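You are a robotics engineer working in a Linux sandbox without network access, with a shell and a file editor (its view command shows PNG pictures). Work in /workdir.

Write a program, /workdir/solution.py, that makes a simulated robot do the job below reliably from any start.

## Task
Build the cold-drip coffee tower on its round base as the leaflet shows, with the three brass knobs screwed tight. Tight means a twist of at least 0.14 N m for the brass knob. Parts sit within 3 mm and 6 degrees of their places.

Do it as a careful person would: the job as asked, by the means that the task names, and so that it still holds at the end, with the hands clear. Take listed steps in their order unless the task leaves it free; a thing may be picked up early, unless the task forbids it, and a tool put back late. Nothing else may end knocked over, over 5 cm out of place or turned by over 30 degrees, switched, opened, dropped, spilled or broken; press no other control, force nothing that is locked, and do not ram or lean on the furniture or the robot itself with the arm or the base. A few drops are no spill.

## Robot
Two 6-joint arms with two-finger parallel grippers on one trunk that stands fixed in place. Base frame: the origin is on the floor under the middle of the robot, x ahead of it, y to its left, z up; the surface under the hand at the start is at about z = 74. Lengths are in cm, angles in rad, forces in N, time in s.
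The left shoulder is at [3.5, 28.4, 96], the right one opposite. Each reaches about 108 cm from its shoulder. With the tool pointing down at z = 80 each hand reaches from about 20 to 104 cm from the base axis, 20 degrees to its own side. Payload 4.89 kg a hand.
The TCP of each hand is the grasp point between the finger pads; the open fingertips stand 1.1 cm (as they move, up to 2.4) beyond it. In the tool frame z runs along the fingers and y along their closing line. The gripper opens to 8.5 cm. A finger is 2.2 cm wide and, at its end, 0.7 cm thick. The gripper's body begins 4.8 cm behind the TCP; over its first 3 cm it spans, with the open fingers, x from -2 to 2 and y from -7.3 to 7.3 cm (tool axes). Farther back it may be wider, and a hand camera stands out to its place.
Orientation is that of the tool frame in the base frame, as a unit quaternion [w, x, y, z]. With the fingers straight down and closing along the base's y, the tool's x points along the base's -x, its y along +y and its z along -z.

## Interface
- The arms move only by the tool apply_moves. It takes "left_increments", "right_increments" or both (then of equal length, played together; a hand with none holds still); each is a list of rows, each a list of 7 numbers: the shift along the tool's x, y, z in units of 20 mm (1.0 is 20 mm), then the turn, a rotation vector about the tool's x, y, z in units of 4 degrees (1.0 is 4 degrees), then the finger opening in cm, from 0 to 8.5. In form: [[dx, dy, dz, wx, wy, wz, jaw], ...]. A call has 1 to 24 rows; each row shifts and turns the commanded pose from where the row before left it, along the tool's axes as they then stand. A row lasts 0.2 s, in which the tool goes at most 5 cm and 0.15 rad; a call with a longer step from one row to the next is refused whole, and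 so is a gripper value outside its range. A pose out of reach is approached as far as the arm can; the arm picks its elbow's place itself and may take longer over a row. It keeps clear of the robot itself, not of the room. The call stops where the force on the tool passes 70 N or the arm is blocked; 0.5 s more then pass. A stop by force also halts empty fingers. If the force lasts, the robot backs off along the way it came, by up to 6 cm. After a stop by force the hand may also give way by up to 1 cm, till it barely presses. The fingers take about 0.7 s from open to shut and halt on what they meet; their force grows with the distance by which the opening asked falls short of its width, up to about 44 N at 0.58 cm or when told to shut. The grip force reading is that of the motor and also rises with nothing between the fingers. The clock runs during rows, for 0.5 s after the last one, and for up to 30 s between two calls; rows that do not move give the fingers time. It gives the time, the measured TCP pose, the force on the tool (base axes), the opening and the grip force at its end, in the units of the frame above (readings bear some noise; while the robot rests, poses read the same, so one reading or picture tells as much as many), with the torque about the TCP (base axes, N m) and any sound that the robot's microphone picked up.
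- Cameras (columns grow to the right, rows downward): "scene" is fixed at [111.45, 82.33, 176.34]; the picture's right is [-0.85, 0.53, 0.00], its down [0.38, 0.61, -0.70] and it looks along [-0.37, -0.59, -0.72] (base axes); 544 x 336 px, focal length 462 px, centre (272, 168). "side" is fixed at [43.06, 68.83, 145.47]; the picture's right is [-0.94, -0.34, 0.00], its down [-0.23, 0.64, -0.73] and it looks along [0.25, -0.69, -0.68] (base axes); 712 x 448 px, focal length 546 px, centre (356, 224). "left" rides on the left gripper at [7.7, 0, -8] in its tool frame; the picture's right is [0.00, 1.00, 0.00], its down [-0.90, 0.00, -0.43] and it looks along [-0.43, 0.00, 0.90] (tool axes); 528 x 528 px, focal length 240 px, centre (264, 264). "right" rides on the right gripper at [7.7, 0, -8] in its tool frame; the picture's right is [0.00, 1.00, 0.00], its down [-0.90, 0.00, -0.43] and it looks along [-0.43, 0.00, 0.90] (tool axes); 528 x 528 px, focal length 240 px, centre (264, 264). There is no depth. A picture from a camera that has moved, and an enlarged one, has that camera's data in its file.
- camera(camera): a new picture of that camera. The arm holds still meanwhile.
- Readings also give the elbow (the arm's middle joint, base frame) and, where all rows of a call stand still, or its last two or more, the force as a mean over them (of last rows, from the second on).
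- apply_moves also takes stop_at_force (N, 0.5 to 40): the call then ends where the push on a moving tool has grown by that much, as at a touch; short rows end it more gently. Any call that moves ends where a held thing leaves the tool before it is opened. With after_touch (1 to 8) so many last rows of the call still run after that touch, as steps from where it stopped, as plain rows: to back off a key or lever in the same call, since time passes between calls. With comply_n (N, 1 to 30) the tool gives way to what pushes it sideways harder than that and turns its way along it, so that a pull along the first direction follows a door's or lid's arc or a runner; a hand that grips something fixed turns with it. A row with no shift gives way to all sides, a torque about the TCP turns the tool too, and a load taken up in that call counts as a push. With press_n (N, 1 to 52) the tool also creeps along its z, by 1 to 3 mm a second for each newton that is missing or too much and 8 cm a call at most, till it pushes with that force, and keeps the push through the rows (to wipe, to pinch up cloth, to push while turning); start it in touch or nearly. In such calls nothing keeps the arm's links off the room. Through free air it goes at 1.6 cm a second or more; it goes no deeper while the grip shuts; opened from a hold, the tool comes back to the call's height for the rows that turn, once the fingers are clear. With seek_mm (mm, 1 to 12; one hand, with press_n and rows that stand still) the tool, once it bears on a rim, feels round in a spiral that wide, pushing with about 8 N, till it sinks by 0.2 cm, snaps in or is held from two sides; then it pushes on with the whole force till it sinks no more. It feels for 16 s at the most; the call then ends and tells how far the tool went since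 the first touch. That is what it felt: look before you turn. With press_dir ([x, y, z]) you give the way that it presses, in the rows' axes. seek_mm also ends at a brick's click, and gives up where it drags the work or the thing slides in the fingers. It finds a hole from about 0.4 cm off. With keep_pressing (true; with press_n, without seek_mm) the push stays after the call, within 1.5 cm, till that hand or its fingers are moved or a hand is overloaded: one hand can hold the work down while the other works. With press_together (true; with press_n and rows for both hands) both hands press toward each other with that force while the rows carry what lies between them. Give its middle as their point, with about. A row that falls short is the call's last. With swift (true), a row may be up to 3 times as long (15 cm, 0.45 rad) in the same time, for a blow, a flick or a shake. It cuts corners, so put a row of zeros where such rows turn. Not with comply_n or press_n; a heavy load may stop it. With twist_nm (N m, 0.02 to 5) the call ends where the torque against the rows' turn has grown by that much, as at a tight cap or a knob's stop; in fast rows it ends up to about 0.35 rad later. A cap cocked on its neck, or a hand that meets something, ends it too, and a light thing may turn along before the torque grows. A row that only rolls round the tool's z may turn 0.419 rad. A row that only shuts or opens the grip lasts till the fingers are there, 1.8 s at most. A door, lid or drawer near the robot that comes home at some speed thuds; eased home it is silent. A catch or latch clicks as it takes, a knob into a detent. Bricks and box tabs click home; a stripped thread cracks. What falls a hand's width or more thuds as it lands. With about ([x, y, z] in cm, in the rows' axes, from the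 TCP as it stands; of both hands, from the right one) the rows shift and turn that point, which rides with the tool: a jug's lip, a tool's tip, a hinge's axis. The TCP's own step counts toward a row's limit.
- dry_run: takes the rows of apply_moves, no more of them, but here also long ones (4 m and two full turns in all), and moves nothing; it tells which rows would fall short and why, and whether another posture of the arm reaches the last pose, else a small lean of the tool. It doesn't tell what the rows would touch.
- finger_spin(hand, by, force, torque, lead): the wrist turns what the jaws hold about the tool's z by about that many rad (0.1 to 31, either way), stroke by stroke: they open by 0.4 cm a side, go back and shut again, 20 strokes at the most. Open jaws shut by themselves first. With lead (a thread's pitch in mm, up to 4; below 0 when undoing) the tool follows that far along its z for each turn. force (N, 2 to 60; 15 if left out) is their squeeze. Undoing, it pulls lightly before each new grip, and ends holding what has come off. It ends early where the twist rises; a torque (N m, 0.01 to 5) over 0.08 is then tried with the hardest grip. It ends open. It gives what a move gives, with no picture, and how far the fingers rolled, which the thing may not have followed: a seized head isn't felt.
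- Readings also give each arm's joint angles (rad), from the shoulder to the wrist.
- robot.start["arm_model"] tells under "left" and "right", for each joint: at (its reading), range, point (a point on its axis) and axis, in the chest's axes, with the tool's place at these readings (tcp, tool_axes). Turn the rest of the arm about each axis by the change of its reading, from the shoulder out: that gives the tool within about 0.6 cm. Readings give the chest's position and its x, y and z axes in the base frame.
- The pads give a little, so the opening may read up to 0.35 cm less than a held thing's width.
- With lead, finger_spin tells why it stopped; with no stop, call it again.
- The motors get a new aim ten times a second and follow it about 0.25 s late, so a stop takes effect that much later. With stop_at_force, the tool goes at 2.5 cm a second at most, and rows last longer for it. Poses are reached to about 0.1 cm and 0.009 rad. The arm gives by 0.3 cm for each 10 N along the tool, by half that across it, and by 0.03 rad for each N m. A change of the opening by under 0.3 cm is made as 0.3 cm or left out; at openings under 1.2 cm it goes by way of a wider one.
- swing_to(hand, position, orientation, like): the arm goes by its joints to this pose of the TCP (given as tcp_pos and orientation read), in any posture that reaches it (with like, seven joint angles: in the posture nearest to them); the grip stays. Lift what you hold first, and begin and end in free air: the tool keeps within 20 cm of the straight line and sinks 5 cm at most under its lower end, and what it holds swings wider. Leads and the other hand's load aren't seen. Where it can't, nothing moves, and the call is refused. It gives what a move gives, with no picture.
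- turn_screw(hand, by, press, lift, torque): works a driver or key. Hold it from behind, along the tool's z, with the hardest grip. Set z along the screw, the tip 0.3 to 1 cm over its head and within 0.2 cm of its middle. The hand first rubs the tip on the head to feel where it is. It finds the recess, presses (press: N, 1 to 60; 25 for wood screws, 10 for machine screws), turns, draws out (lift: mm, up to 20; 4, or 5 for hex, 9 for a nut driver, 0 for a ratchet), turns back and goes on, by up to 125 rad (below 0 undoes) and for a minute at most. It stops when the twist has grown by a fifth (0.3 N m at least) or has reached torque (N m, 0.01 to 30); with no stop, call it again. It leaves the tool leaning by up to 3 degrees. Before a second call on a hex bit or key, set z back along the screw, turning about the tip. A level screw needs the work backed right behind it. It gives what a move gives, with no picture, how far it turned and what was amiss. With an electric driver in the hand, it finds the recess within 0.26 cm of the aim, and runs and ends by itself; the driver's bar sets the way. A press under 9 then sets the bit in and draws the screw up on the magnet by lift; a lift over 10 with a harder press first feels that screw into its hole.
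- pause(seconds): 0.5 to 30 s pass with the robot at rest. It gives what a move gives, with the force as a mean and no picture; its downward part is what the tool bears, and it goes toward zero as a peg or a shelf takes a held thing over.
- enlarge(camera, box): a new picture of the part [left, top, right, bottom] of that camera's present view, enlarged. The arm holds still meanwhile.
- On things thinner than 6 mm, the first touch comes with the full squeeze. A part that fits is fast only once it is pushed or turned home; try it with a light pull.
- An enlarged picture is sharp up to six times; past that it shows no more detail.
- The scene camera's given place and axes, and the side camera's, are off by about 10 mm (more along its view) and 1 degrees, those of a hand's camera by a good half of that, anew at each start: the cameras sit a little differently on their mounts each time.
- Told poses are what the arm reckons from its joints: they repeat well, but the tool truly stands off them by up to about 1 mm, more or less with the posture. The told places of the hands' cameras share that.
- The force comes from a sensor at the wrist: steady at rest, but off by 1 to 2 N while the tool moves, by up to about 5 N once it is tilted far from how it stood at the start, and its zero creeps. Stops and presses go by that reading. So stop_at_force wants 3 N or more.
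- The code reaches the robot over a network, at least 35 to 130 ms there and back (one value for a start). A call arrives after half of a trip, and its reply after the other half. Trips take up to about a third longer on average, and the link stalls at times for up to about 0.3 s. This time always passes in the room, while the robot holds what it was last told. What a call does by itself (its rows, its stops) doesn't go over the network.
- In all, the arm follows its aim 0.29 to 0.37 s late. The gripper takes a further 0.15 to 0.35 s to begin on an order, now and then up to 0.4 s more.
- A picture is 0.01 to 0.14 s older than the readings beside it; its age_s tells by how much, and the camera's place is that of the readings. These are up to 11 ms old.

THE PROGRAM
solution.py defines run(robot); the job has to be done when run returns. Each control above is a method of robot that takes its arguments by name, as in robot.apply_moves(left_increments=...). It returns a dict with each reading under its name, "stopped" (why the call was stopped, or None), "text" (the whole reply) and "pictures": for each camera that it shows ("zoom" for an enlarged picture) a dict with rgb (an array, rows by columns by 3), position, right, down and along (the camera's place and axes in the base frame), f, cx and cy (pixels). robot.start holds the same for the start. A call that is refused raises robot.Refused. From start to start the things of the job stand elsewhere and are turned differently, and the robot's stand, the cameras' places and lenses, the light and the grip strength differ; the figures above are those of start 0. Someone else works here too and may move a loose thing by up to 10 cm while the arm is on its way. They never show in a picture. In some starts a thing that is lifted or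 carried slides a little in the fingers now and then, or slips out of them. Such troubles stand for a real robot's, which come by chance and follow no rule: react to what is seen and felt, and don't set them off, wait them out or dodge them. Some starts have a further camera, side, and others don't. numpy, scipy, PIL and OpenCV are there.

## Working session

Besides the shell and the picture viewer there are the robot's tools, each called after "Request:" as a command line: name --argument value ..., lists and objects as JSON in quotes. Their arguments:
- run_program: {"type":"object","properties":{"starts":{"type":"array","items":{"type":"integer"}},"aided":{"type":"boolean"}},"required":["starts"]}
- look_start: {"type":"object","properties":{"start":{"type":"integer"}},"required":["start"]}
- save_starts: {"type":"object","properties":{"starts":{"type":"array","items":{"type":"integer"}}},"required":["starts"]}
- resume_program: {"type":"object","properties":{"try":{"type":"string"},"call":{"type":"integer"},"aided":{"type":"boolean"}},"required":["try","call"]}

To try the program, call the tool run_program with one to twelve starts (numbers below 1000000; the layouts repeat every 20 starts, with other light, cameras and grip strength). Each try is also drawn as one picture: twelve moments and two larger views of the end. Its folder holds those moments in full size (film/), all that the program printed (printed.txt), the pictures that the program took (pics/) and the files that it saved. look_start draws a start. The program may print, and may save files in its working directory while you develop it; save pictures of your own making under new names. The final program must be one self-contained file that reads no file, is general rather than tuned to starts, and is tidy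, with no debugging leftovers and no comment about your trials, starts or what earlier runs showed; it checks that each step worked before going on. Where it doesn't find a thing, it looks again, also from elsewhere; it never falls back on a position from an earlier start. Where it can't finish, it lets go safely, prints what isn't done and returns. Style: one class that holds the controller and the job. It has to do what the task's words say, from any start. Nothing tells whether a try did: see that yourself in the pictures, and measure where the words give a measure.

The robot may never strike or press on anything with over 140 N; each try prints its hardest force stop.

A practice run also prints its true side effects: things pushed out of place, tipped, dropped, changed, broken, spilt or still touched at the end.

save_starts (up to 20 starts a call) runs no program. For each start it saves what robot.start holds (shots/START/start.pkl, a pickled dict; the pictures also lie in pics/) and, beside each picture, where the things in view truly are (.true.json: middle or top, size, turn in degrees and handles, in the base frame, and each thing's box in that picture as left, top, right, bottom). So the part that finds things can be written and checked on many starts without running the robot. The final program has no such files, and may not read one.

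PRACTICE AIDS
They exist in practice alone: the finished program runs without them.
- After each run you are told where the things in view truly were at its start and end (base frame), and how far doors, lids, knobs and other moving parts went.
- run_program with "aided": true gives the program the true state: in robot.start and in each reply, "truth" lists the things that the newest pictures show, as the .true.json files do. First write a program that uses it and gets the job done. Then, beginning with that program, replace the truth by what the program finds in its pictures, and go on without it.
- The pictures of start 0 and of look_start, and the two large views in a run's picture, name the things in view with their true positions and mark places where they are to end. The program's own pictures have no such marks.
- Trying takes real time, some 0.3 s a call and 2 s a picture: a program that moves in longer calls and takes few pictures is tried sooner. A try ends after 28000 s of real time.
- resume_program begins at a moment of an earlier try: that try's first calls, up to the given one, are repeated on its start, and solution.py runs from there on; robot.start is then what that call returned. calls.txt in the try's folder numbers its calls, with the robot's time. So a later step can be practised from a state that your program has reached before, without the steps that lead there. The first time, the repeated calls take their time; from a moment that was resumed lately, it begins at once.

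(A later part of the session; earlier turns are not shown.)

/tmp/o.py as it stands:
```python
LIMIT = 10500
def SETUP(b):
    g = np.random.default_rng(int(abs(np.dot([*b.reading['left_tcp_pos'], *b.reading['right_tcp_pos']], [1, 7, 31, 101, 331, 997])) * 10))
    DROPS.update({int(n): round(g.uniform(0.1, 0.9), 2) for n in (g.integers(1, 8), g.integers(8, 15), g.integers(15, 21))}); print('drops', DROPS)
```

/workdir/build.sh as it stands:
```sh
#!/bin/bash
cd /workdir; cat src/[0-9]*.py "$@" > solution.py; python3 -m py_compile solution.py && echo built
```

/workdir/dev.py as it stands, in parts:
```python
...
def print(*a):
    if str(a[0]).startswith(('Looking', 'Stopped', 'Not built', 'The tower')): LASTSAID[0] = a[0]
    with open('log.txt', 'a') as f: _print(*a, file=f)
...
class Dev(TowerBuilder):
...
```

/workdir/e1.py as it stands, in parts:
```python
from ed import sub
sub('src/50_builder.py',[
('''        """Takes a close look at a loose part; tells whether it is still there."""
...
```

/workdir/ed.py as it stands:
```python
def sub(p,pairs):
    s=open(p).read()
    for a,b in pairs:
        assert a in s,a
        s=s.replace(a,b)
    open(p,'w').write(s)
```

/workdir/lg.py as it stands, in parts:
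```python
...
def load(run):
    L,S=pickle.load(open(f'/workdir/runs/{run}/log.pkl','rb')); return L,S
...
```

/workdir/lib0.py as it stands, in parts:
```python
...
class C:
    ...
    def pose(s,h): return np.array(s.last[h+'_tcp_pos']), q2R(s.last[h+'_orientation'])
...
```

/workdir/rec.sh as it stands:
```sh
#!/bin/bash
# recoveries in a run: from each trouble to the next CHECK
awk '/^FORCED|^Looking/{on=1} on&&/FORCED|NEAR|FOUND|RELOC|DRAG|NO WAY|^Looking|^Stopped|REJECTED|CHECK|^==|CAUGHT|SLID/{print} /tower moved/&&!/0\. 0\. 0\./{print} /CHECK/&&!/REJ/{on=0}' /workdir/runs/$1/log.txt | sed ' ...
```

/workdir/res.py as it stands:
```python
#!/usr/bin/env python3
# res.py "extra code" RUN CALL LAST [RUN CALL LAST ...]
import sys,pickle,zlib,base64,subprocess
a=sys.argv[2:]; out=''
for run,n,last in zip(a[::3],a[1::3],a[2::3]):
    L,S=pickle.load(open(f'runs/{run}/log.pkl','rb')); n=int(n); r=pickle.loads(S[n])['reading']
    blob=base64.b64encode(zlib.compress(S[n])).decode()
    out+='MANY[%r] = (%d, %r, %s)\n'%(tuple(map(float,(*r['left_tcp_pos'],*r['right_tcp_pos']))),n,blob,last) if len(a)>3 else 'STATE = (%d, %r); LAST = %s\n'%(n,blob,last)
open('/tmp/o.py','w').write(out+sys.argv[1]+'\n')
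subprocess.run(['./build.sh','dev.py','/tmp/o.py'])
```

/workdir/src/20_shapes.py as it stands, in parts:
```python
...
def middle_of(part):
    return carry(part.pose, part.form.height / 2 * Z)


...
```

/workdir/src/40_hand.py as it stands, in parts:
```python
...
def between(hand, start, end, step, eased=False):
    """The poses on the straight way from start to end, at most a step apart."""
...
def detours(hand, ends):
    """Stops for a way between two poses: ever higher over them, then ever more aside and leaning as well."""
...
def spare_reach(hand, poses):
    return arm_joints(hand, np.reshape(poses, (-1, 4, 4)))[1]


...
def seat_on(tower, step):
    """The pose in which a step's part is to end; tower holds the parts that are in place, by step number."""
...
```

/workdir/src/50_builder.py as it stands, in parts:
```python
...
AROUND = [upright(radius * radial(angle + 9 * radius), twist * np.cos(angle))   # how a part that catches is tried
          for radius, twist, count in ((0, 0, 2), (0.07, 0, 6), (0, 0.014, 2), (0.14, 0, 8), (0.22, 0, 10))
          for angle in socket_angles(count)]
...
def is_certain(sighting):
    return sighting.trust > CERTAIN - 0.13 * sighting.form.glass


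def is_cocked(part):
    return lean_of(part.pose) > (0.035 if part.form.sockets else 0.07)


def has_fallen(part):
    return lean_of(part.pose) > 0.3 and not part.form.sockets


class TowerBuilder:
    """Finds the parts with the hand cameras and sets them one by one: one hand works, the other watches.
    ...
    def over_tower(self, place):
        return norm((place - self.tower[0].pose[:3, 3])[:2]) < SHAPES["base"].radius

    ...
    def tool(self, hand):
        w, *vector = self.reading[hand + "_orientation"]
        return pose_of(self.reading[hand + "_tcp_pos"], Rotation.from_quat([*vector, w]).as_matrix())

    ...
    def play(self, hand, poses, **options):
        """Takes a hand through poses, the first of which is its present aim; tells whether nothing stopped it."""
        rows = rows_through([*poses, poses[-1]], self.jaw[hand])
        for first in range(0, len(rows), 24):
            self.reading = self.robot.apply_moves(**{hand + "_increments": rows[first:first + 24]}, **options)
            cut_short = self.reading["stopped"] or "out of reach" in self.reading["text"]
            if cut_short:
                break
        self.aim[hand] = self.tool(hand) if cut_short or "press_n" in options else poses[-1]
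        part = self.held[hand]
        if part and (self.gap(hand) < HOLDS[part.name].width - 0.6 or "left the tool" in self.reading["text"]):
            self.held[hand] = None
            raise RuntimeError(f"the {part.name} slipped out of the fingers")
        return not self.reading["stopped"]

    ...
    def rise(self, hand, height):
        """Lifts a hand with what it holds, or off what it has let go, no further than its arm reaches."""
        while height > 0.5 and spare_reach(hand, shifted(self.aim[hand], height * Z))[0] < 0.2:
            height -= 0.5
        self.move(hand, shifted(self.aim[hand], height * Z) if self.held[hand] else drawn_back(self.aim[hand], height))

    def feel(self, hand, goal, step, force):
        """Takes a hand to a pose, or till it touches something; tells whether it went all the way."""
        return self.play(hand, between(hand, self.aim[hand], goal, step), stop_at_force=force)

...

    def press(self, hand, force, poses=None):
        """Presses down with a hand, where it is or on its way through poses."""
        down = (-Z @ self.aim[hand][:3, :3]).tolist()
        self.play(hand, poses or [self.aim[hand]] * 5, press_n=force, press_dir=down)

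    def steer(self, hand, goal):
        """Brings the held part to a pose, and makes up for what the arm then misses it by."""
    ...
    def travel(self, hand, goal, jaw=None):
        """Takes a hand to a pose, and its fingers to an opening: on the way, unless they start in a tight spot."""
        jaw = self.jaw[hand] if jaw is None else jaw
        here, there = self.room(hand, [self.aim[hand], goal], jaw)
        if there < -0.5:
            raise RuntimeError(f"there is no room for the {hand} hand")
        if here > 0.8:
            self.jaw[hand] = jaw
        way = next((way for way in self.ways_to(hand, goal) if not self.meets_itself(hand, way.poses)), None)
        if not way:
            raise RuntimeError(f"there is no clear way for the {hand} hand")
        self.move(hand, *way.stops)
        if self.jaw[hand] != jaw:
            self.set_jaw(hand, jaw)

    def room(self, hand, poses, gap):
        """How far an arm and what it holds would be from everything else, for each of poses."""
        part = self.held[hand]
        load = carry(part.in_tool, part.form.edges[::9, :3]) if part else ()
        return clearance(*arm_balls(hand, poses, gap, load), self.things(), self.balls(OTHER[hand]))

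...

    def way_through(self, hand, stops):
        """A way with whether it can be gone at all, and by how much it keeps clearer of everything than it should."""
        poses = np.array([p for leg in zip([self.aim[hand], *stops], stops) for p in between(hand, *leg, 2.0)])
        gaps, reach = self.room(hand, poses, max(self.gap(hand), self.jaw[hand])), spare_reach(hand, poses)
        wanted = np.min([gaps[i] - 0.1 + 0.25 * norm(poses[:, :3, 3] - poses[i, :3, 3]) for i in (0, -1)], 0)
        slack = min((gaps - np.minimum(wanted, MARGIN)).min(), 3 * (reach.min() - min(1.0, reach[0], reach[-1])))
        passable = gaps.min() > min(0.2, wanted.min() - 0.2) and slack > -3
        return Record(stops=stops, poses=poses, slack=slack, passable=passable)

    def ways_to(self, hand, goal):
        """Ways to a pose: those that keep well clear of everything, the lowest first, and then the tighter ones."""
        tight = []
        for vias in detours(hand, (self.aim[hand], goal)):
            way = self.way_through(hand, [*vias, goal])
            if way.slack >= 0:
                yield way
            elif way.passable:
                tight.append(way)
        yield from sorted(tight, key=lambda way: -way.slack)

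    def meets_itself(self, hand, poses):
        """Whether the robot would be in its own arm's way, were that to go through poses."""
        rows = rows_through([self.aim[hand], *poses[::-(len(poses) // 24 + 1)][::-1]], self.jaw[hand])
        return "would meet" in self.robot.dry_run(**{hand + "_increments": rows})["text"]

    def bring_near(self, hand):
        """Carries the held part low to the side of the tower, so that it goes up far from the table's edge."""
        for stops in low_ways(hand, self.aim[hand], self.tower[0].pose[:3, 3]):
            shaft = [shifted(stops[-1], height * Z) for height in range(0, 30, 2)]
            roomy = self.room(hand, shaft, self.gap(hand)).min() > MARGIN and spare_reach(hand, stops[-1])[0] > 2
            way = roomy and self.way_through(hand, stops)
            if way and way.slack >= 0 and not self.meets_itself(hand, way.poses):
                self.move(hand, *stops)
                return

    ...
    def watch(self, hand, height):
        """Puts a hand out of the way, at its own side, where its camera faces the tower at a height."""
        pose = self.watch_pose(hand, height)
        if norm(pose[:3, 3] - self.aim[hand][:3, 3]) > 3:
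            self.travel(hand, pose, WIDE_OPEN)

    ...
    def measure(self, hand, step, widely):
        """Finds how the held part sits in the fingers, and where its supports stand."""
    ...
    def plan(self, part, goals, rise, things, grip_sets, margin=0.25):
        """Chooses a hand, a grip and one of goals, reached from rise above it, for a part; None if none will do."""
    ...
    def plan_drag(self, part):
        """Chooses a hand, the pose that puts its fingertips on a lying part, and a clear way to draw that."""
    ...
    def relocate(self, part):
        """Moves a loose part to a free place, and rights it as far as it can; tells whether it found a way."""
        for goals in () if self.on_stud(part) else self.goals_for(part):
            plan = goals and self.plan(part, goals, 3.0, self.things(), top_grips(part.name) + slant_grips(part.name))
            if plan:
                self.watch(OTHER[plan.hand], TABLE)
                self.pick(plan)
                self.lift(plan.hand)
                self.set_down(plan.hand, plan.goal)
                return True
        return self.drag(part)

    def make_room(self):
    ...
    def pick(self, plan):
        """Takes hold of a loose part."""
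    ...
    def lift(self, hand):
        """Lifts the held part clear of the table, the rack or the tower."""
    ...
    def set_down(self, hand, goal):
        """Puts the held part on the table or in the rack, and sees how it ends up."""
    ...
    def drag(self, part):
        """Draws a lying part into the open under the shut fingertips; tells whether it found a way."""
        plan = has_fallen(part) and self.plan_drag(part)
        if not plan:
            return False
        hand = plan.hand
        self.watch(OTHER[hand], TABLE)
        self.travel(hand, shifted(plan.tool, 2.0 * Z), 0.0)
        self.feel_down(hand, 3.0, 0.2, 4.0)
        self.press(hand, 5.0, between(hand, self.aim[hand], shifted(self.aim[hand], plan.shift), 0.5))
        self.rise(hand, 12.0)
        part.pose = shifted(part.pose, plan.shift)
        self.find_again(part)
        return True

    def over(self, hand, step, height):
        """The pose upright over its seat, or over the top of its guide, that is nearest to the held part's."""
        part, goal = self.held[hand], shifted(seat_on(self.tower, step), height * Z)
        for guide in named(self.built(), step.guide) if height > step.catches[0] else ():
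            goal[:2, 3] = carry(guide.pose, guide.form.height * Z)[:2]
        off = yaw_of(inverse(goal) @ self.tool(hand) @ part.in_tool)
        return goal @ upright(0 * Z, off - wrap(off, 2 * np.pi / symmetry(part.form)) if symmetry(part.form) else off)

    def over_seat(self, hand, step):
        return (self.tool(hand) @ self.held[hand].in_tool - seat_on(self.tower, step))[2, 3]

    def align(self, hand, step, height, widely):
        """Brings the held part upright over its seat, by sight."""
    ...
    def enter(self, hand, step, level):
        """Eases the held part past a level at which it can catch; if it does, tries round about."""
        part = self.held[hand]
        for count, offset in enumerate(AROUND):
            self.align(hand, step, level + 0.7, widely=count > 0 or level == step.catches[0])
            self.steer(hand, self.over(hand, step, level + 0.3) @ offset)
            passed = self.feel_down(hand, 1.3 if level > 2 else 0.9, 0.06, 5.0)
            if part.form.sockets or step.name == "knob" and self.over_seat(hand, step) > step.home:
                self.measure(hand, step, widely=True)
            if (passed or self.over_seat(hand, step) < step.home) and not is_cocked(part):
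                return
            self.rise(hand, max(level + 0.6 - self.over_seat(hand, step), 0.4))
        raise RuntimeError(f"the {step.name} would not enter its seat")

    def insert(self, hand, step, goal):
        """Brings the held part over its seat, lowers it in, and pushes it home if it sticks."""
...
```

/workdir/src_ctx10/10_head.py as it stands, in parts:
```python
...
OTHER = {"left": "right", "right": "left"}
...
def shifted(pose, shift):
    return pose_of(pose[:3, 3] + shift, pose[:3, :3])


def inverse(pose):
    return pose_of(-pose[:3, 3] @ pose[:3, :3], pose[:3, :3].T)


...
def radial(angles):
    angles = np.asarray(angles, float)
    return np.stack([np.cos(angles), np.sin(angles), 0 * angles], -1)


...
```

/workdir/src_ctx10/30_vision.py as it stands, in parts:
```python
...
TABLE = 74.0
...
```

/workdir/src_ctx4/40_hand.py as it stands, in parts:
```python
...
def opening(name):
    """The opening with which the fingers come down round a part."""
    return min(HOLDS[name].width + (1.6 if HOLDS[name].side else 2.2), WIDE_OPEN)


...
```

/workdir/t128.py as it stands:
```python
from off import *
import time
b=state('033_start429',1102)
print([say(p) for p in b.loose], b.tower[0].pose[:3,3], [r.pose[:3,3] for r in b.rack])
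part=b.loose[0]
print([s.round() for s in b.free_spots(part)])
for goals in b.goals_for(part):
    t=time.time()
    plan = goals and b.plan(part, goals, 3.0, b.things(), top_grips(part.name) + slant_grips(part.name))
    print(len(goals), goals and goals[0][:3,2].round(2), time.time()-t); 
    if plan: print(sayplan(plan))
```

```bash
cd /workdir && sed -i "s/^b=state/b,L=state/" t128.py && cat >> t128.py <<'EOF'
    if plan:
        import copy
        h=plan.hand; o=OTHER[h]
        r=[e[4] for e in L if e[0]=='call' and e[1]==1114][0]; b.reading=r
        b.aim[h]=shifted(part.pose@plan.grip,4*Z); part.in_tool=inverse(plan.grip); b.held[h]=part; b.jaw[h]=0; b.loose=[]
        goal=shifted(plan.goal@plan.grip,3.5*Z)
        ws=[b.way_through(h,[*v,goal]) for v in detours(h,(b.aim[h],goal))]
        w=max(ws,key=lambda w:w.slack); print('best slack',w.slack,w.passable,sum(w.passable for w in ws)); print(b.room(h,w.poses,5.6).round(1)); print(spare_reach(h,w.poses).round(1))
        b.loose=[part]; b.held[h]=None
EOF
python3 t128.py
```

```text
['flask lid mid[70.9 24.3 74.9] axis[ 0. -0. -1.] q0.66'] [68.33  7.58 73.84] [array([59.71, 28.04, 74.  ]), array([60.31, 38.37, 74.  ])]
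[array([86., 23., 74.]), array([90., 27., 74.]), array([ 61., -14.,  74.]), array([ 63., -20.,  74.]), array([86., 17., 74.]), array([64., 58., 74.]), array([ 67., -15.,  74.]), array([ 60., -25.,  74.]), array([90., 58., 74.]), array([ 66., -32.,  74.]), array([91., 33., 74.]), array([91., 20., 74.]), array([ 67., -24.,  74.]), array([ 65., -38.,  74.]), array([ 60., -33.,  74.]), array([58., 57., 74.])]
54 [0. 0. 1.] 0.5768270492553711
54 [0. 0. 1.] 0.32967233657836914
54 [0. 0. 1.] 0.3193066120147705
54 [0. 0. 1.] 0.3231692314147949
54 [0. 0. 1.] 0.32382822036743164
18 [0. 0. 1.] 0.3153715133666992
1296 [0.96 0.   0.27] 0.4062516689300537
flask lid left grade 5.0 grip z-0.1 tilt 120 pick [71.5 25.3 76. ] lean [-0. 60.] yaw 60 goal [ 60.2 -13.3  76.6] axis [ 0.8 -0.5  0.3] lean [ -0. -46.] yaw -30
best slack -2.9443987325983336 False 0
[ 2.   2.6  4.4  4.3  3.7  3.2  2.6  2.1  2.3  1.9  1.2  0.3 -0.4  0.5  1.6  2.8  2.8  2.3  1.9  1.9  1.7  1.6  1.4  1.3  1.1  1.   0.9  0.8  0.8  0.7  0.7  0.7  1.
  1.3  1.6  1.3  1.   0.7  0.6  0.7  1.   1.4  1.9  2.   2.1  2.1  2.4  2.8  3.   2.   0.9  1.   0.4  0.8  0.4  0.2  0.5  1.3  1.2  1.2  1.7  2.6  3.8  5. ]
[13.4 13.7 13.9 14.1 14.2 14.3 14.3 14.3 14.2 14.1 13.9 13.6 13.3 13.  12.6 12.1 11.6 11.1 10.5 10.5  9.8  9.2  8.7  8.4  8.2  8.2  8.3  8.7  9.2  9.9 10.8 11.8 13.1
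 14.5 16.  17.6 19.4 21.2 23.1 24.9 26.8 28.6 30.4 32.  33.5 33.5 33.8 34.1 34.3 34.5 34.5 34.5 34.5 34.3 34.1 33.8 33.5 33.1 32.6 32.1 31.5 30.8 30.1 29.3]
936 [0.5  0.87 0.  ] 0.49375104904174805
flask lid left grade 6.5 grip z-0.5 tilt 135 pick [71.4 24.7 76.4] lean [-0. 45.] yaw 40 goal [ 60.2 -13.3  76.9] axis [ 0.9 -0.5  0. ] lean [ -0. -45.] yaw -30
best slack -3.092809515793217 False 0
[ 2.4  2.5  4.3  5.   4.7  4.6  4.8  4.8  4.9  5.1  4.9  5.2  5.3  5.4  5.5  5.7  5.7  5.   4.2  3.3  3.2  2.4  2.2  1.5  1.1  0.4 -0.2 -0.2 -0.1 -0.1 -0.3  0.3  1.
  1.8  2.4  2.6  2.6  2.4  1.1  1.1  0.4 -0.1 -0.6 -0.6  0.   0.9  0.8  1.   1.6  2.6  3.8  5. ]
[11.4 12.2 13.  13.7 14.3 14.9 15.5 15.9 16.4 16.7 17.  17.2 17.4 17.5 17.6 17.6 17.6 17.8 18.2 18.7 19.2 19.9 20.6 21.4 22.3 23.3 24.4 25.5 26.6 27.7 28.9 29.9 30.9
 31.8 32.6 33.1 33.1 33.3 33.4 33.4 33.4 33.3 33.2 33.  32.8 32.4 32.1 31.6 31.2 30.6 30.  29.4]
1296 [ 0.  0. -1.] 1.184431552886963
flask lid left grade 7.6 grip z-0.4 tilt 142 pick [71.3 24.6 76.3] lean [-0. 37.] yaw 40 goal [63.8 58.5 75.8] axis [ 0. -0. -1.] lean [-0. 38.] yaw 10
best slack 0.10000000000000009 True 164
[2.3 2.8 3.3 3.3 3.3 3.3 3.3 3.3 3.3 3.3 3.3 3.3 3.3 3.3 3.3 3.3 3.3 3.8 4.9 6.6 7.8 9.6 9.6 8.1 6.6]
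[13.8 13.7 13.5 13.5 13.6 13.8 13.9 14.  14.2 14.3 14.4 14.4 14.5 14.6 14.6 14.7 14.7 14.7 14.7 14.7 14.7 14.7 14.7 15.  15.2]
```

```bash
cd /workdir && cp -r src src_ctx11 && cat > /tmp/e.py <<'EOF'
from ed import sub
sub('src/50_builder.py',[
('''        """A way with whether it can be gone at all, and by how much it keeps clearer of everything than it should."""
        poses = np.array([p for leg in zip([self.aim[hand], *stops], stops) for p in between(hand, *leg, 2.0)])
''','''        """A way with whether it can be gone at all, and by how much it keeps clearer of everything than it should."""
        poses = np.array([p for leg in zip([start, *stops], stops) for p in between(hand, *leg, 2.0)])
'''),
('def way_through(self, hand, stops):','def way_through(self, hand, start, stops):'),
('''    def ways_to(self, hand, goal):
        """Ways to a pose: those that keep well clear of everything, the lowest first, and then the tighter ones."""
        tight = []
        for vias in detours(hand, (self.aim[hand], goal)):
            way = self.way_through(hand, [*vias, goal])
''','''    def ways(self, hand, start, goal):
        """Ways between two poses: those that keep well clear of everything, the lowest first, then the tighter ones."""
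        tight = []
        for vias in detours(hand, (start, goal)):
            way = self.way_through(hand, start, [*vias, goal])
'''),
('''        way = next((way for way in self.ways_to(hand, goal) if not self.meets_itself(hand, way.poses)), None)
''','''        ways = self.ways(hand, self.aim[hand], goal)
        way = next((way for way in ways if not self.meets_itself(hand, way.poses)), None)
'''),
('way = roomy and self.way_through(hand, stops)','way = roomy and self.way_through(hand, self.aim[hand], stops)'),
('''                self.watch(OTHER[plan.hand], TABLE)
                self.pick(plan)
                self.lift(plan.hand)
                self.set_down(plan.hand, plan.goal)
                return True
''','''                self.watch(OTHER[plan.hand], TABLE)
                if any(self.ways(plan.hand, *(shifted(pose @ plan.grip, 3.5 * Z) for pose in (part.pose, plan.goal)))):
                    self.pick(plan)
                    self.lift(plan.hand)
                    self.set_down(plan.hand, plan.goal)
                    return True
'''),
('''        plan = has_fallen(part) and self.plan_drag(part)
''','''        safe = is_certain(part) or not self.over_tower(middle_of(part))
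        plan = safe and has_fallen(part) and self.plan_drag(part)
'''),
])
EOF
PYTHONPATH=. python3 /tmp/e.py; grep -n "== flask lid" runs/032_start44[56]/log.txt runs/030_start4{30,41}/log.txt | cut -c1-120; tail -1 runs/032_start445/log.txt; tail -1 runs/032_start446/log.txt;tail -1 runs/030_start430/log.txt; python3 - <<'EOF'
import pickle
for r in ('032_start445','032_start446','030_start430'):
    L,S=pickle.load(open(f'/workdir/runs/{r}/log.pkl','rb')); print(r,sorted(S)[-4:])
EOF
head -5 runs/032_start445/calls.txt | cut -c1-200
```

```text
runs/032_start445/log.txt:379:== flask lid #699 t1175 cpu118 right grade 16.5 pick [ 51.1 -56.6  76.9] lean [0. 0.] yaw 
runs/032_start446/log.txt:395:== flask lid #776 t1352 cpu137 right grade 16.4 pick [ 40.5 -53.2  76.9] lean [0. 0.] yaw 
runs/030_start430/log.txt:391:== flask lid #755 t1343 cpu185 right grade 16.4 pick [ 60.6 -45.   76.9] lean [0. 0.] yaw 
runs/030_start441/log.txt:420:== flask lid #855 t1537 cpu204 right grade 16.5 pick [ 46.4 -46.   76.9] lean [ 0. -0.] ya
calls 780 real 4882 s cpu 147
calls 863 real 5164 s cpu 171
calls 829 real 4134 s cpu 219
032_start445 [583, 635, 661, 697]
032_start446 [659, 710, 736, 774]
030_start430 [632, 686, 717, 753]
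1 0.1 s dry_run
2 2.3 s apply_moves
3 2.4 s dry_run
4 5.4 s apply_moves
5 5.5 s enlarge
```

```bash
cd /workdir && cat > /tmp/x.py <<'EOF'
def _insert(self, hand, step, goal):
    TowerBuilder.insert(self, hand, step, goal)
    g = np.random.default_rng(1); level = 0.8; t0 = time.time()
    for k in range(30):
        if time.time() - t0 > 1200: break
        CATCH[0] = 0
        self.rise(hand, max(level + 0.6 - self.over_seat(hand, step), 0.4))
        self.align(hand, step, level + 0.7, widely=False)
        off = g.choice([0.04, 0.07, 0.1, 0.16]) * radial(g.uniform(0, 7))
        self.steer(hand, shifted(self.over(hand, step, level + 0.3), off))
        end = shifted(self.aim[hand], -0.9 * Z); out = 'TRIAL %d off %s' % (k, (off[:2] * 10).round(1))
        def note(tag):
            d = (self.tool(hand) @ self.held[hand].in_tool - seat_on(self.tower, step))[:3, 3]
            return ' | %s%s %s h%.2f Fz%.1f' % (tag, 'X' if self.reading['stopped'] else '', (d[:2] * 10).round(1), d[2], self.reading[hand + '_ft_force'][2])
        ok = self.feel(hand, end, 0.06, 5.0); out += note('first')
        if not ok and self.over_seat(hand, step) > step.home and k % 2:
            ok = self.feel(hand, end, 0.06, 8.0); out += note('second')
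        if not ok and self.over_seat(hand, step) > step.home:
            t = self.reading['t']
            self.play(hand, [self.aim[hand]] * 3, press_n=10.0, seek_mm=3.0, press_dir=(-Z @ self.aim[hand][:3, :3]).tolist())
            out += note('seek') + ' %.0fs %s' % (self.reading['t'] - t, self.reading['stopped'])
        print(out)
    self.rise(hand, max(level + 0.6 - self.over_seat(hand, step), 0.4))
    self.enter(hand, step, level); self.press(hand, 12.0)
Dev.insert = _insert
EOF
./res.py "$(cat /tmp/x.py)" 032_start445 697 99 && python3 -c "import solution" && echo ok
```

```text
built
ok
```

Request:
resume_program --try "032_start445" --call 697

```text
start 445: the program ran to its end; ended at 1546 s after 194 calls; force stops 0; side effects: none; picture: runs/034_start445/film.png
truly, at the start (base frame, cm): tower base middle [58.2, -3.7, 75.2], turned -104.0 degrees; long post middle [53.7, 28.7, 83.2], turned -88.0 degrees; long post middle [53.9, 22.7, 83.2], turned -88.0 degrees; long post middle [54.2, 16.7, 83.2], turned -88.0 degrees; short post middle [47.7, 28.5, 82.4], turned -88.0 degrees; short post middle [47.9, 22.5, 82.4], turned -88.0 degrees; short post middle [48.2, 16.5, 82.4], turned -88.0 degrees; middle shelf middle [75.7, 20.6, 76.2], turned 118.0 degrees; top shelf middle [77.5, -26.4, 75.9], turned -97.0 degrees; cork coaster middle [81.5, -5.5, 74.6], turned 53.0 degrees; drip carafe middle [64.5, -41.8, 77.6], turned -119.0 degrees; funnel lid middle [49.1, -18.9, 74.9], turned -109.0 degrees; brew cylinder middle [55.1, -27.8, 78.3], turned 6.0 degrees; coffee basket middle [45.7, -36.2, 77.3], turned -106.0 degrees; shower disk middle [59.8, -56.9, 74.8], turned 96.0 degrees; water flask middle [54.4, -45.0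, 79.0], turned -128.0 degrees
truly, at the end (base frame, cm): tower base middle [58.2, -3.7, 75.2], turned -104.0 degrees; long post middle [64.3, -5.2, 82.6], turned -104.0 degrees; long post middle [53.9, -8.2, 82.6], turned -44.0 degrees; long post middle [56.5, 2.3, 82.6], turned -74.0 degrees; short post middle [62.5, 0.8, 95.7], turned -48.0 degrees; short post middle [60.0, -9.6, 95.7], turned -78.0 degrees; short post middle [52.2, -2.2, 95.7], turned -18.0 degrees; middle shelf middle [58.3, -3.7, 89.6], turned 136.0 degrees; top shelf middle [58.3, -3.7, 100.5], turned -44.0 degrees; cork coaster middle [58.2, -3.7, 76.6], turned 39.0 degrees; drip carafe middle [58.3, -3.6, 80.8], turned -93.0 degrees; funnel lid middle [58.2, -3.6, 84.7], turned -84.0 degrees; brew cylinder middle [58.2, -3.7, 91.0], turned 12.0 degrees; coffee basket middle [58.2, -3.8, 93.1], turned -79.0 degrees; shower disk middle [58.1, -3.8, 96.6], turned 142.0 degrees; water flask middle [58.3, -3.8, 104.0], turned -109.0 degrees
```

```bash
cd /workdir; grep -n "TRIAL\|CHECK\|Looking\|tower is\|SLID\|calls" runs/034_start445/log.txt | cut -c1-260; grep "seek_mm" runs/034_start445/log.txt | cut -c1-330 | head -8; grep -c CAUGHT runs/034_start445/log.txt
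```

```text
22:TRIAL 0 off [0.7 0.3] | firstX [ 1.5 -0. ] h0.68 Fz0.5 | seekX [-1.5  1. ] h-0.20 Fz0.8 13s stopped in row 3 (right hand): it sank and bears again, or is held from two sides; the commanded pose is now the measured one
26:TRIAL 1 off [0.5 0.8] | first [0.7 0.7] h0.17 Fz-0.7
33:TRIAL 2 off [-0.9  1.3] | first [-0.4  0.3] h0.16 Fz-0.9
40:TRIAL 3 off [-1.6  0.3] | firstX [-1.3  0.4] h0.74 Fz0.6 | secondX [-1.1  0.6] h0.67 Fz0.4 | seekX [0.6 0.6] h-0.07 Fz0.3 16s stopped in row 3 (right hand): it sank and bears again, or is held from two sides; the commanded pose is now the measured one
44:TRIAL 4 off [-0.7  0.2] | first [ 0.3 -0. ] h0.17 Fz-0.7
51:TRIAL 5 off [-1.2 -1. ] | firstX [-0.2 -1.3] h0.71 Fz0.7 | secondX [-1.3 -1.2] h0.70 Fz0.5 | seekX [-0.6 -1. ] h-0.02 Fz0.4 17s stopped in row 3 (right hand): it sank and bears again, or is held from two sides; the commanded pose is now the measured one
60:TRIAL 6 off [ 0.2 -0.3] | firstX [ 0.4 -0.6] h0.70 Fz0.7 | seekX [1.  1.4] h0.03 Fz1.0 5s stopped in row 3 (right hand): it sank and bears again, or is held from two sides; the commanded pose is now the measured one
64:TRIAL 7 off [-0.3 -0.2] | first [ 0.5 -0.3] h0.12 Fz-0.8
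68:TRIAL 8 off [ 1.2 -1.1] | first [ 0.9 -0.6] h0.15 Fz-0.6
72:TRIAL 9 off [-0.4  0.6] | first [0.6 0.5] h0.16 Fz-0.6
76:TRIAL 10 off [0.2 0.3] | first [0.8 0.3] h0.15 Fz-0.7
83:TRIAL 11 off [-0.7  0.2] | firstX [-0.8  0.4] h0.70 Fz0.9 | secondX [-0.9  0.3] h0.67 Fz1.0 | seekX [1.2 2.1] h0.06 Fz0.5 9s stopped in row 3 (right hand): it sank and bears again, or is held from two sides; the commanded pose is now the measured one
89:TRIAL 12 off [-0.4  1.5] | firstX [-0.3  1.1] h0.72 Fz0.5 | seek [-0.2 -1.6] h0.11 Fz7.2 17s None
96:TRIAL 13 off [ 0.2 -0.3] | first [ 0.3 -0.2] h0.19 Fz0.0
102:TRIAL 14 off [-0.4 -0.1] | firstX [ 0.2 -0.7] h0.63 Fz0.2 | seek [ 1.6 -0.7] h0.20 Fz8.1 18s None
109:TRIAL 15 off [0.6 0.4] | first [1.3 1. ] h0.17 Fz0.1
118:   CHECK flask lid q0.69 mm[ 0.51 -0.03 -0.18] lean 0.0 
128:The tower is built and its knobs are tight.
129:calls 891 real 1401 s cpu 67
   #740 apply_ {'press_n': 10.0, 'seek_mm': 3.0} z110.98 F[0.2, -1.3, 0.8] gap5.60 stopped in row 3 ( the right tool went since the first touch: [-0.28, 0.08, -0.84] | stopped in row 3 (right hand): it sank and bears again, or is held from two sides; the commanded pose is now the measured one
   #763 apply_ {'press_n': 10.0, 'seek_mm': 3.0} z110.93 F[0.5, -0.4, 0.3] gap5.60 stopped in row 3 ( the right tool went since the first touch: [0.18, -0.04, -0.75] | stopped in row 3 (right hand): it sank and bears again, or is held from two sides; the commanded pose is now the measured one
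   #781 apply_ {'press_n': 10.0, 'seek_mm': 3.0} z110.89 F[1.2, 0.6, 0.4] gap5.60 stopped in row 3 ( the right tool went since the first touch: [0.0, -0.05, -0.7] | stopped in row 3 (right hand): it sank and bears again, or is held from two sides; the commanded pose is now the measured one
   #793 apply_ {'press_n': 10.0, 'seek_mm': 3.0} z110.91 F[0.4, -0.1, 1.0] gap5.60 stopped in row 3 ( the right tool went since the first touch: [0.02, 0.2, -0.65] | stopped in row 3 (right hand): it sank and bears again, or is held from two sides; the commanded pose is now the measured one
   #833 apply_ {'press_n': 10.0, 'seek_mm': 3.0} z110.94 F[0.1, -0.6, 0.5] gap5.60 stopped in row 3 ( the right tool went since the first touch: [0.14, 0.19, -0.62] | stopped in row 3 (right hand): it sank and bears again, or is held from two sides; the commanded pose is now the measured one
   #840 apply_ {'press_n': 10.0, 'seek_mm': 3.0} z110.92 F[0.3, 0.7, 7.2] gap5.60  the right tool went since the first touch: [0.06, -0.25, -0.59]
   #858 apply_ {'press_n': 10.0, 'seek_mm': 3.0} z110.94 F[-2.1, 1.1, 8.1] gap5.60  the right tool went since the first touch: [0.16, -0.06, 0.01]
0
```

```bash
cd /workdir && cat > /tmp/e.py <<'EOF'
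from ed import sub
sub('src/50_builder.py',[
('''    def press(self, hand, force, poses=None):''','''    def press(self, hand, force, poses=None, **options):'''),
('''press_n=force, press_dir=down)''','''press_n=force, press_dir=down, **options)'''),
('''        """Eases the held part past a level at which it can catch; if it does, tries round about."""
''','''        """Eases the held part past a level at which it can catch. If it does, it is lifted and tried round about;
        a lid that catches again also feels along the rim for the opening."""
'''),
('''            if part.form.sockets or step.name == "knob" and self.over_seat(hand, step) > step.home:
                self.measure(hand, step, widely=True)
            if (passed or self.over_seat(hand, step) < step.home) and not is_cocked(part):
''','''            if part.form.sockets or step.name == "knob" and self.over_seat(hand, step) > inside:
                self.measure(hand, step, widely=True)
            elif count > 0 and level < 1 and not passed and self.over_seat(hand, step) > inside:
                self.press(hand, 10.0, seek_mm=3.0)
            if (passed or self.over_seat(hand, step) < inside) and not is_cocked(part):
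'''),
('''        part = self.held[hand]
        for count, offset in enumerate(AROUND):
''','''        part, inside = self.held[hand], max(step.home, level / 2)
        for count, offset in enumerate(AROUND):
'''),
])
EOF
PYTHONPATH=. python3 /tmp/e.py; for s in 433 432 439; do ./rec.sh 033_start$s 200 | grep -v "NEAR" | cut -c1-170 | tail -9; done; cat src/35_strays.py
```

```text
 FOUND []
== knob #1155 t1690 left grade 15.8 pick [43.7 11.8 76.7] lean [0 0] yaw -20 goal [52.2 5 101.3] axis [0 0 1] lean [0 0] yaw -87
 over seat 1.16 CAUGHT knob
 CHECK knob q0.74 mm[-0.15 0.41 0.28] lean 0.0 
Looking again: the knob was not found.
 FOUND []
 FOUND []
 FOUND []
Stopped: the knob is nowhere to be seen.
FORCED DROP long post row 4 of 26 [58 26 105]
Looking again: the long post slipped out of the fingers.
 FOUND []
 FOUND []
 FOUND []
Stopped: the long post is nowhere to be seen.
 FOUND ['long post mid[73 3.7 77.3] axis[-0.84 0.55 0.01] q0.80']
== long post #266 t430 left grade 6.1 pick [67.2 7.5 79 ] lean [2 -45] yaw -34 goal [64.9 5.9 75.3] axis [0 0 1] lean [0 45] yaw 19
 CHECK long post q0.77 mm[-0.36 0.35 0.39] lean 0.0 
FORCED DROP brew cylinder row 13 of 21 [67 -1 101]
Looking again: the brew cylinder slipped out of the fingers.
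 FOUND []
 FOUND []
 FOUND []
Stopped: the brew cylinder is nowhere to be seen.


# ---------------------------------------------------------------- finding what has fallen

FREE = (0.6, 0.6, 0.6, 0.15, 0.15, 0.15)        # a prior for fit


def on_plan(view, points, grid, z):
    """The columns and rows at which points show in a plan view."""
    eye = view.pose[:3, 3]
    hits = eye + (points - eye) * ((eye[2] - z) / np.maximum(eye[2] - points[..., 2], 1.0))[..., None]
    return ((hits - grid[0, 0])[..., 1::-1] / CELL).astype(np.float32)


def fill_outline(image, cells, value):
    return cv2.fillConvexPoly(image, cv2.convexHull(np.round(cells).astype(np.int32)), value)


def leads(views, form, grid, clutter, things, count):
    """Places on the table, away from known things and clutter, that have a part's colour or its round outline."""
    z, total, seen = TABLE + min(form.radius, form.height / 2), 0.0, 0.0
    for view in views:
        colours, inside = plan_view(view, grid, z)
        for thing in things:
            if thing.form.tint.any():
                fill_outline(inside, on_plan(view, body_of(thing), grid, z), 0.0)
        inside = cv2.erode(inside, np.ones((5, 5), np.uint8))
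        total, seen = total + inside * likeness(form, colours), seen + inside
    tinted = ring_mean((1 - 0.8 * clutter) * total / (seen + 0.5), 0, max(form.height / 3, form.radius))
    circles = likely_places(views, form, grid, TABLE, 20) if form.radius > 1.5 or form.dome else ()
    rounded = [place for place in circles
               if all(norm((place - middle_of(thing))[:2]) > min(spread_of(thing), 3) for thing in things)]
    places = []
    for place in chain(*zip_longest(peaks(tinted, grid, count, max(form.height / 2, form.radius) + 2), rounded)):
        if place is not None and all(norm(place - other) > 3 for other in places):
            places.append(place)
    return [place + TABLE * Z for place in places[:count]]


def attitudes(name):
    """Axes in which a part may lie, so close together that one of them is near enough for a fit."""
    form = SHAPES[name]
    step = min(1.4 / max(form.height, form.radius), 0.3)
    quarter = int(np.pi / 2 / step) + 1
    leans = np.linspace(0, np.pi, 2 * quarter + 1)[:quarter + 1 if name in EITHER_WAY_UP else None]
    return [turn(Z * yaw) @ turn(Y * lean) for lean in ((0, np.pi / 2) if form.dome else leans)
            for yaw in socket_angles(int(2 * np.pi * np.sin(lean) / step) + (5 if form.squares else 1))]


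def match_map(view, planes, form, pose, grid, z):
    """How well a part's outline and colour suit a plan view, with the part's middle on each of its cells."""
    points, along = outline(form, carry(inverse(pose), view.pose[:3, 3]))
    cells = on_plan(view, carry(pose, points), grid, z)
    angles = 2 * bearing((on_plan(view, carry(pose, points + 0.1 * along), grid, z) - cells).T)
    cells -= on_plan(view, carry(pose, form.height / 2 * Z), grid, z)
    size = int(np.abs(cells).max()) + 2
    kernels = np.zeros((3, 2 * size + 1, 2 * size + 1), np.float32)
    for kernel, wave in zip(kernels, (np.cos(angles), np.sin(angles))):
        np.add.at(kernel, tuple(np.round(cells + size).astype(int).T[::-1]), -wave / len(points))
    kernels[2] /= fill_outline(kernels[2], cells + size, 1.0).sum()
    cosine, sine, colour = (cv2.filter2D(plane, -1, kernel, borderType=cv2.BORDER_CONSTANT)
                            for plane, kernel in zip(planes, kernels))
    return np.maximum(cosine + sine, 0) * (0.4 + colour)


def likely_poses(views, name, place):
    """Poses in which a part may lie near a place or a little above it, the likeliest first."""
    form, z, found, plans = SHAPES[name], place[2] + 1.5, [], []
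    span = 4.0 + max(form.height, form.radius) / 8
    middles, grid = (level_grid(place[:2], (span + rim,) * 2) for rim in (0, max(form.height / 2, form.radius) + 3))
    for view in views:
        colours, inside = plan_view(view, grid, z)
        edges = cv2.GaussianBlur(edge_field(colours) * inside[..., None], (0, 0), 0.6)
        plans.append([*cv2.split(edges), (likeness(form, colours) * inside).astype(np.float32)])
    for axes in attitudes(name):
        pose = resting(form, axes, place)
        middle = carry(pose, form.height / 2 * Z)
        spots = np.vstack([middles + (middle[2] + lift) * Z for lift in np.arange(0, 3.6, 0.5)])
        score = sum(cv2.remap(match_map(view, planes, form, pose, grid, z), on_plan(view, spots, grid, z), None,
                              cv2.INTER_LINEAR) for view, planes in zip(views, plans))
        found.append((score.max(), shifted(pose, spots.reshape(-1, 3)[score.argmax()] - middle)))
    return [pose for _, pose in sorted(found, key=lambda match: -match[0])]


def overlaps(part, things):
    """Whether a part would be inside the table or one of things."""
    body = body_of(part)
    return body[:, 2].min() < TABLE - 0.5 or any(
        depth_in(thing.form, carry(inverse(thing.pose), body)).max() > min(0.5, 0.5 * thing.form.radius)
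        or part.form.glass and thing.form.glass and norm(middle_of(part) - middle_of(thing)) < 4 for thing in things)


def tint_share(views, part):
    """How much a part, in any pose, shows its own colour (0 to 1)."""
    points = middle_of(part) + 0.7 * (body_of(part) - middle_of(part))
    return np.mean([likeness(part.form, np.median(sample(view, points[None])[0][0], 0) - view.table) for view in views])


def open_share(views, part, things):
    """How much of a part's outline is not hidden from views (0 to 1)."""
    shown, whole = (sum(len(seen_edges(view, part.form, part.pose, screens)[0]) for view in views)
                    for screens in (things, ()))
    return shown / max(whole, 1)


def settled(views, part, things):
    """A part that is near the table made to lie on it, squarely if the views agree."""
    axes, place = part.pose[:3, :3], np.append(middle_of(part)[:2], TABLE)
    if body_of(part)[:, 2].min() > TABLE + 0.4:
        return part
    up = max((*axes.T, *-axes.T), key=lambda axis: axis[2])
    askew, square = (part_at(part.name, *fit(views, part.form, resting(part.form, lie, place), TURNED_ON_TABLE,
                                             (0.3, 0.2, 0.15, 0.1), screens=things))
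                     for lie in (axes, turn(np.arccos(min(up[2], 1)) * unit(np.cross(up, Z))) @ axes))
    return square if square.trust > 0.93 * askew.trust else askew


def refined(views, name, pose, things):
    """A part fitted to views from a rough pose; with no trust if it would be inside something, and with less if
    nothing known would bear it."""
    form = SHAPES[name]
    pose = fit(views, form, pose, FREE, (0.6, 0.45, 0.3), screens=things)[0]
    if form.sockets:
        pose = pose @ upright(0 * Z, socket_yaw(views, form, pose)[0])
    part = settled(views, part_at(name, *fit(views, form, pose, FREE, (0.3, 0.2, 0.15, 0.1), screens=things)), things)
    part.trust *= np.sqrt(0.4 + 0.6 * tint_share(views, part)) * min(open_share(views, part, things) / 0.6, 1)
    borne = form.sockets or overlaps(part_at(name, shifted(part.pose, -0.9 * Z)), things)
    part.trust *= 0.0 if overlaps(part, things) else 1.0 if borne else 0.75
    return part


def support_over(views, part, rival, things):
    """How well views show those edges of a part that it would not have in a rival pose."""
    found = []
    for view in views:
        points, _, _, weights = edge_equations(view, part.form, part.pose, 0.12, things)
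        apart = cdist(points, seen_edges(view, rival.form, rival.pose, things)[0]).min(1, initial=1.0)
        found.extend(weights[apart > 0.25])
    return sum(found) / (len(found) + 5)


def openness(views, part):
    """How much less tinted views show a glass part in its mouth than next to it, where they look through two walls."""
    out, steps = radial(socket_angles(48)), [0.0]
    rim = (part.form.bores[0][0] + 0.15) * out + part.form.height * Z
    for view in views:
        sight = unit(carry(inverse(part.pose), view.pose[:3, 3]) - rim)
        facing = np.sum(out * sight, 1)
        across = 0.45 * unit(out - facing[:, None] * sight)
        within, beside = sample(view, carry(part.pose, [rim - across, rim + across]))[0]
        steps.extend((within - beside)[facing * sight[:, 2] > 0.2, 1:].sum(1))
    return np.median(steps)


def stray_near(views, name, place, things):
    """The best fit of a part, in any pose, near a place."""
    tried, fits = [], [part_at(name, pose_of(place), 0.0)]
    for pose in likely_poses(views, name, place)[:300]:
        ends = carry(pose, [-2 * Z, (SHAPES[name].height + 2) * Z])
        if len(tried) < 10 and all(norm(ends - other).max() > 1.5 for other in tried):
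            if not overlaps(part_at(name, pose), things):
                tried.append(ends)
                fits.append(refined(views, name, pose, things))
    best = surest(fits)
    rival = refined(views, name, end_for_end(best), things)
    if best.form.glass:
        lead = openness(views, rival) - openness(views, best)
    else:
        lead = support_over(views, rival, best, things) - support_over(views, best, rival, things)
    if rival.trust > (0.7 if best.form.glass else 0.8) * best.trust and lead > 0:
        best.pose = rival.pose
    if name in EITHER_WAY_UP and best.pose[2, 2] < 0:
        best.pose = end_for_end(best)
    best.trust = min(best.trust, 1.3 * own_share(views, best, things, things))
    return best
```

```bash
cd /workdir && ./rec.sh 033_start433 200 | grep -n "DROP knob" -A 12 | cut -c1-150; ./rec.sh 033_start432 200 | grep "DROP long" -A 9 | cut -c1-150;  ./rec.sh 033_start439 200 | grep "DROP brew" -A 9 | cut -c1-150; ls runs/033_start432/film | tail -4; cat mont.py
```

```text
28:FORCED DROP knob row 11 of 19 [56 21 108]
29-Looking again: the knob slipped out of the fingers.
30- NEAR [88.8 -1.6 74 ] [870, 874, 878] knob mid[92.1 0.4 76.3] axis[-0.5 -0.87 0.05] q0.28 
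31- NEAR [93 51.1 74 ] [884, 888, 892] knob mid[93.7 51 75.1] axis[-0.91 0.42 0.03] q0.09 
32- NEAR [89 7.4 74 ] [897, 901, 905] knob mid[92.1 10.2 75.2] axis[0.99 -0.03 0.12] q0.26 
33- NEAR [58.4 4.2 101.2] [910, 914, 918] knob mid[51.9 5.4 102 ] axis[0.96 -0.18 -0.21] q0.22 
34- NEAR [58.4 4.1 90.4] [925, 929, 933] knob mid[52.6 9.6 94.9] axis[-0.81 0.59 0 ] q0.25 
35- NEAR [58.4 4.2 76.4] [939, 943, 947] knob mid[59.2 6.5 78.2] axis[0.01 0.01 1 ] q0.26 
36- FOUND []
37- NEAR [88.8 -1.6 74 ] [973, 977, 981] knob mid[92.2 0.3 76.4] axis[-0.52 -0.85 0 ] q0.27 
38- NEAR [54.8 42.9 74 ] [987, 991, 995] knob mid[55.7 38.9 78.2] axis[0.77 0.64 0 ] q0.11 
39- NEAR [89 7.4 74 ] [1000, 1004, 1008] knob mid[92.1 10.2 75.2] axis[0.99 -0.03 0.12] q0.27 
40- NEAR [58.4 4.2 101.2] [1013, 1017, 1021] knob mid[51 5.7 102.4] axis[-0.96 0.16 0.23] q0.21 
FORCED DROP long post row 4 of 26 [58 26 105]
Looking again: the long post slipped out of the fingers.
 NEAR [96.2 -57 74 ] [256, 260] long post mid[94.9 -58.5 80.6] axis[-0.27 0.44 0.85] q0.12 
 NEAR [59.2 28.3 74 ] [266, 270, 274] long post mid[55.5 27.5 83.4] axis[-0.37 0.3 0.88] q0.17 
 NEAR [86.8 -68.5 74 ] [282, 286] long post mid[86.5 -69.6 79.6] axis[-0.1 -0.7 0.71] q0.23 
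 NEAR [68.5 -3.8 76.4] [292, 296, 300] long post mid[67.5 -7.5 82.6] axis[-0.55 0.05 0.83] q0.25 
 NEAR [73.5 -28.2 76.9] [308, 312, 316] long post mid[74.6 -26.4 82.7] axis[-0.49 -0.42 0.76] q0.18 
 NEAR [81.7 16.2 76.7] [322, 326, 330] long post mid[81 16.6 83.8] axis[-0.68 -0.08 0.73] q0.21 
 FOUND []
 NEAR [58.5 28 74 ] [368, 372, 376] long post mid[54.9 25 83.3] axis[-0.47 -0.17 0.87] q0.16 
FORCED DROP brew cylinder row 13 of 21 [67 -1 101]
Looking again: the brew cylinder slipped out of the fingers.
 NEAR [46.5 54 74 ] [433, 437, 441] brew cylinder mid[42.2 54.6 78.5] axis[0.13 0.77 0.63] q0.17 
 NEAR [52 51.5 74 ] [446, 450, 454] brew cylinder mid[47.6 53.7 78.5] axis[-0.17 -0.73 -0.66] q0.13 
 NEAR [98.5 14.7 74 ] [459, 463, 467] brew cylinder mid[103.8 14.9 78.2] axis[-0.81 0.29 -0.52] q0.20 
 NEAR [67 0.1 90.3] [475, 479, 483] brew cylinder mid[66.3 0 93.9] axis[-0.12 -0.03 0.99] q0.30 
 NEAR [67 0.1 76.3] [488, 492, 496] brew cylinder mid[61.5 1 80.3] axis[-0.81 0.32 -0.5 ] q0.14 
 NEAR [75.6 -25.2 76.9] [501, 505, 509] brew cylinder mid[70.8 -25.4 80.2] axis[0.89 -0.36 0.28] q0.11 
 FOUND []
 NEAR [98.8 15 74 ] [535, 539, 543] brew cylinder mid[99 13.8 78.4] axis[0.77 -0.19 0.6 ] q0.22 
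08_580s.png
09_808s.png
10_911s.png
11_1087s.png
import sys
from PIL import Image, ImageDraw
out=sys.argv[1]; n=int(sys.argv[2]); w=int(sys.argv[3]); fs=sys.argv[4:]
ims=[Image.open(f).convert('RGB') for f in fs]
h=int(w*ims[0].height/ims[0].width)
M=Image.new('RGB',(w*n,h*((len(ims)+n-1)//n)))
for i,a in enumerate(ims):
    a=a.resize((w,h),Image.LANCZOS); ImageDraw.Draw(a).text((3,3),fs[i].split('/')[-1][:-4],fill='yellow')
    M.paste(a,(w*(i%n),h*(i//n)))
M.save(out)
```

```bash
cd /workdir && cat lg.py | head -40; ls runs/033_start432/pics | sed -n 60,64p; python3 lg.py 033_start432 266 270 274 && cp v/a.png v/a1.png; python3 lg.py 033_start439 475 479 483 && cp v/a.png v/a2.png; python3 lg.py 033_start433 987 991 995 && cp v/a.png v/a3.png; python3 mont.py v/a.png 1 1500 v/a1.png v/a2.png v/a3.png
```

```text
from dv import *
import functools
@functools.cache
def load(run):
    L,S=pickle.load(open(f'/workdir/runs/{run}/log.pkl','rb')); return L,S
import functools,os
@functools.cache
def paths(run):
    ns=[e[1] for e in load(run)[0] if e[0]=='call' and e[2]=='enlarge']
    fs=sorted(glob.glob(f'/workdir/runs/{run}/pics/*_zoom.png'),key=lambda f:int(os.path.basename(f).split('_')[0]))
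    if len(fs)!=len(ns): print('count',len(fs),len(ns))
    return dict(zip(ns[::-1],fs[::-1]))
def path_of(run,n): return paths(run)[n]
def view_of(run,d):
    v=Record(**d); v.rgb=np.array(Image.open(path_of(run,v.n)).convert('RGB')); v.image=colour_planes(v.rgb); return v
def views(run,L): return {e[1]['n']:e[1] for e in L if e[0]=='view'}
def show(run,ns,w=None,cols=4,scale=1):
    L,S=load(run); ims=[]
    for n in ns:
        fs=[e for e in L if e[0]=='fit' and any(v['n']==n for v in e[1])]
        if not fs: ims.append(view_of(run,views(run,L)[n]).rgb); continue
        a=None
        for e in fs:
            v=view_of(run,[v for v in e[1] if v['n']==n][0])
            if a is not None: v.rgb=a
            a=draw(v,[(SHAPES[e[2]],e[4][0])],1,[part_at(*t) for t in e[8]])
        ims.append(a)
    grid([i[::-1,::-1] for i in ims],min(cols,len(ims)),w=w)
if __name__=='__main__':
    import sys; show(sys.argv[1],[int(x) for x in sys.argv[2:]],cols=3 if len(sys.argv)<9 else 4,w=None if len(sys.argv)<9 else 440)
109_zoom.png
113_zoom.json
113_zoom.png
120_zoom.json
120_zoom.png
```

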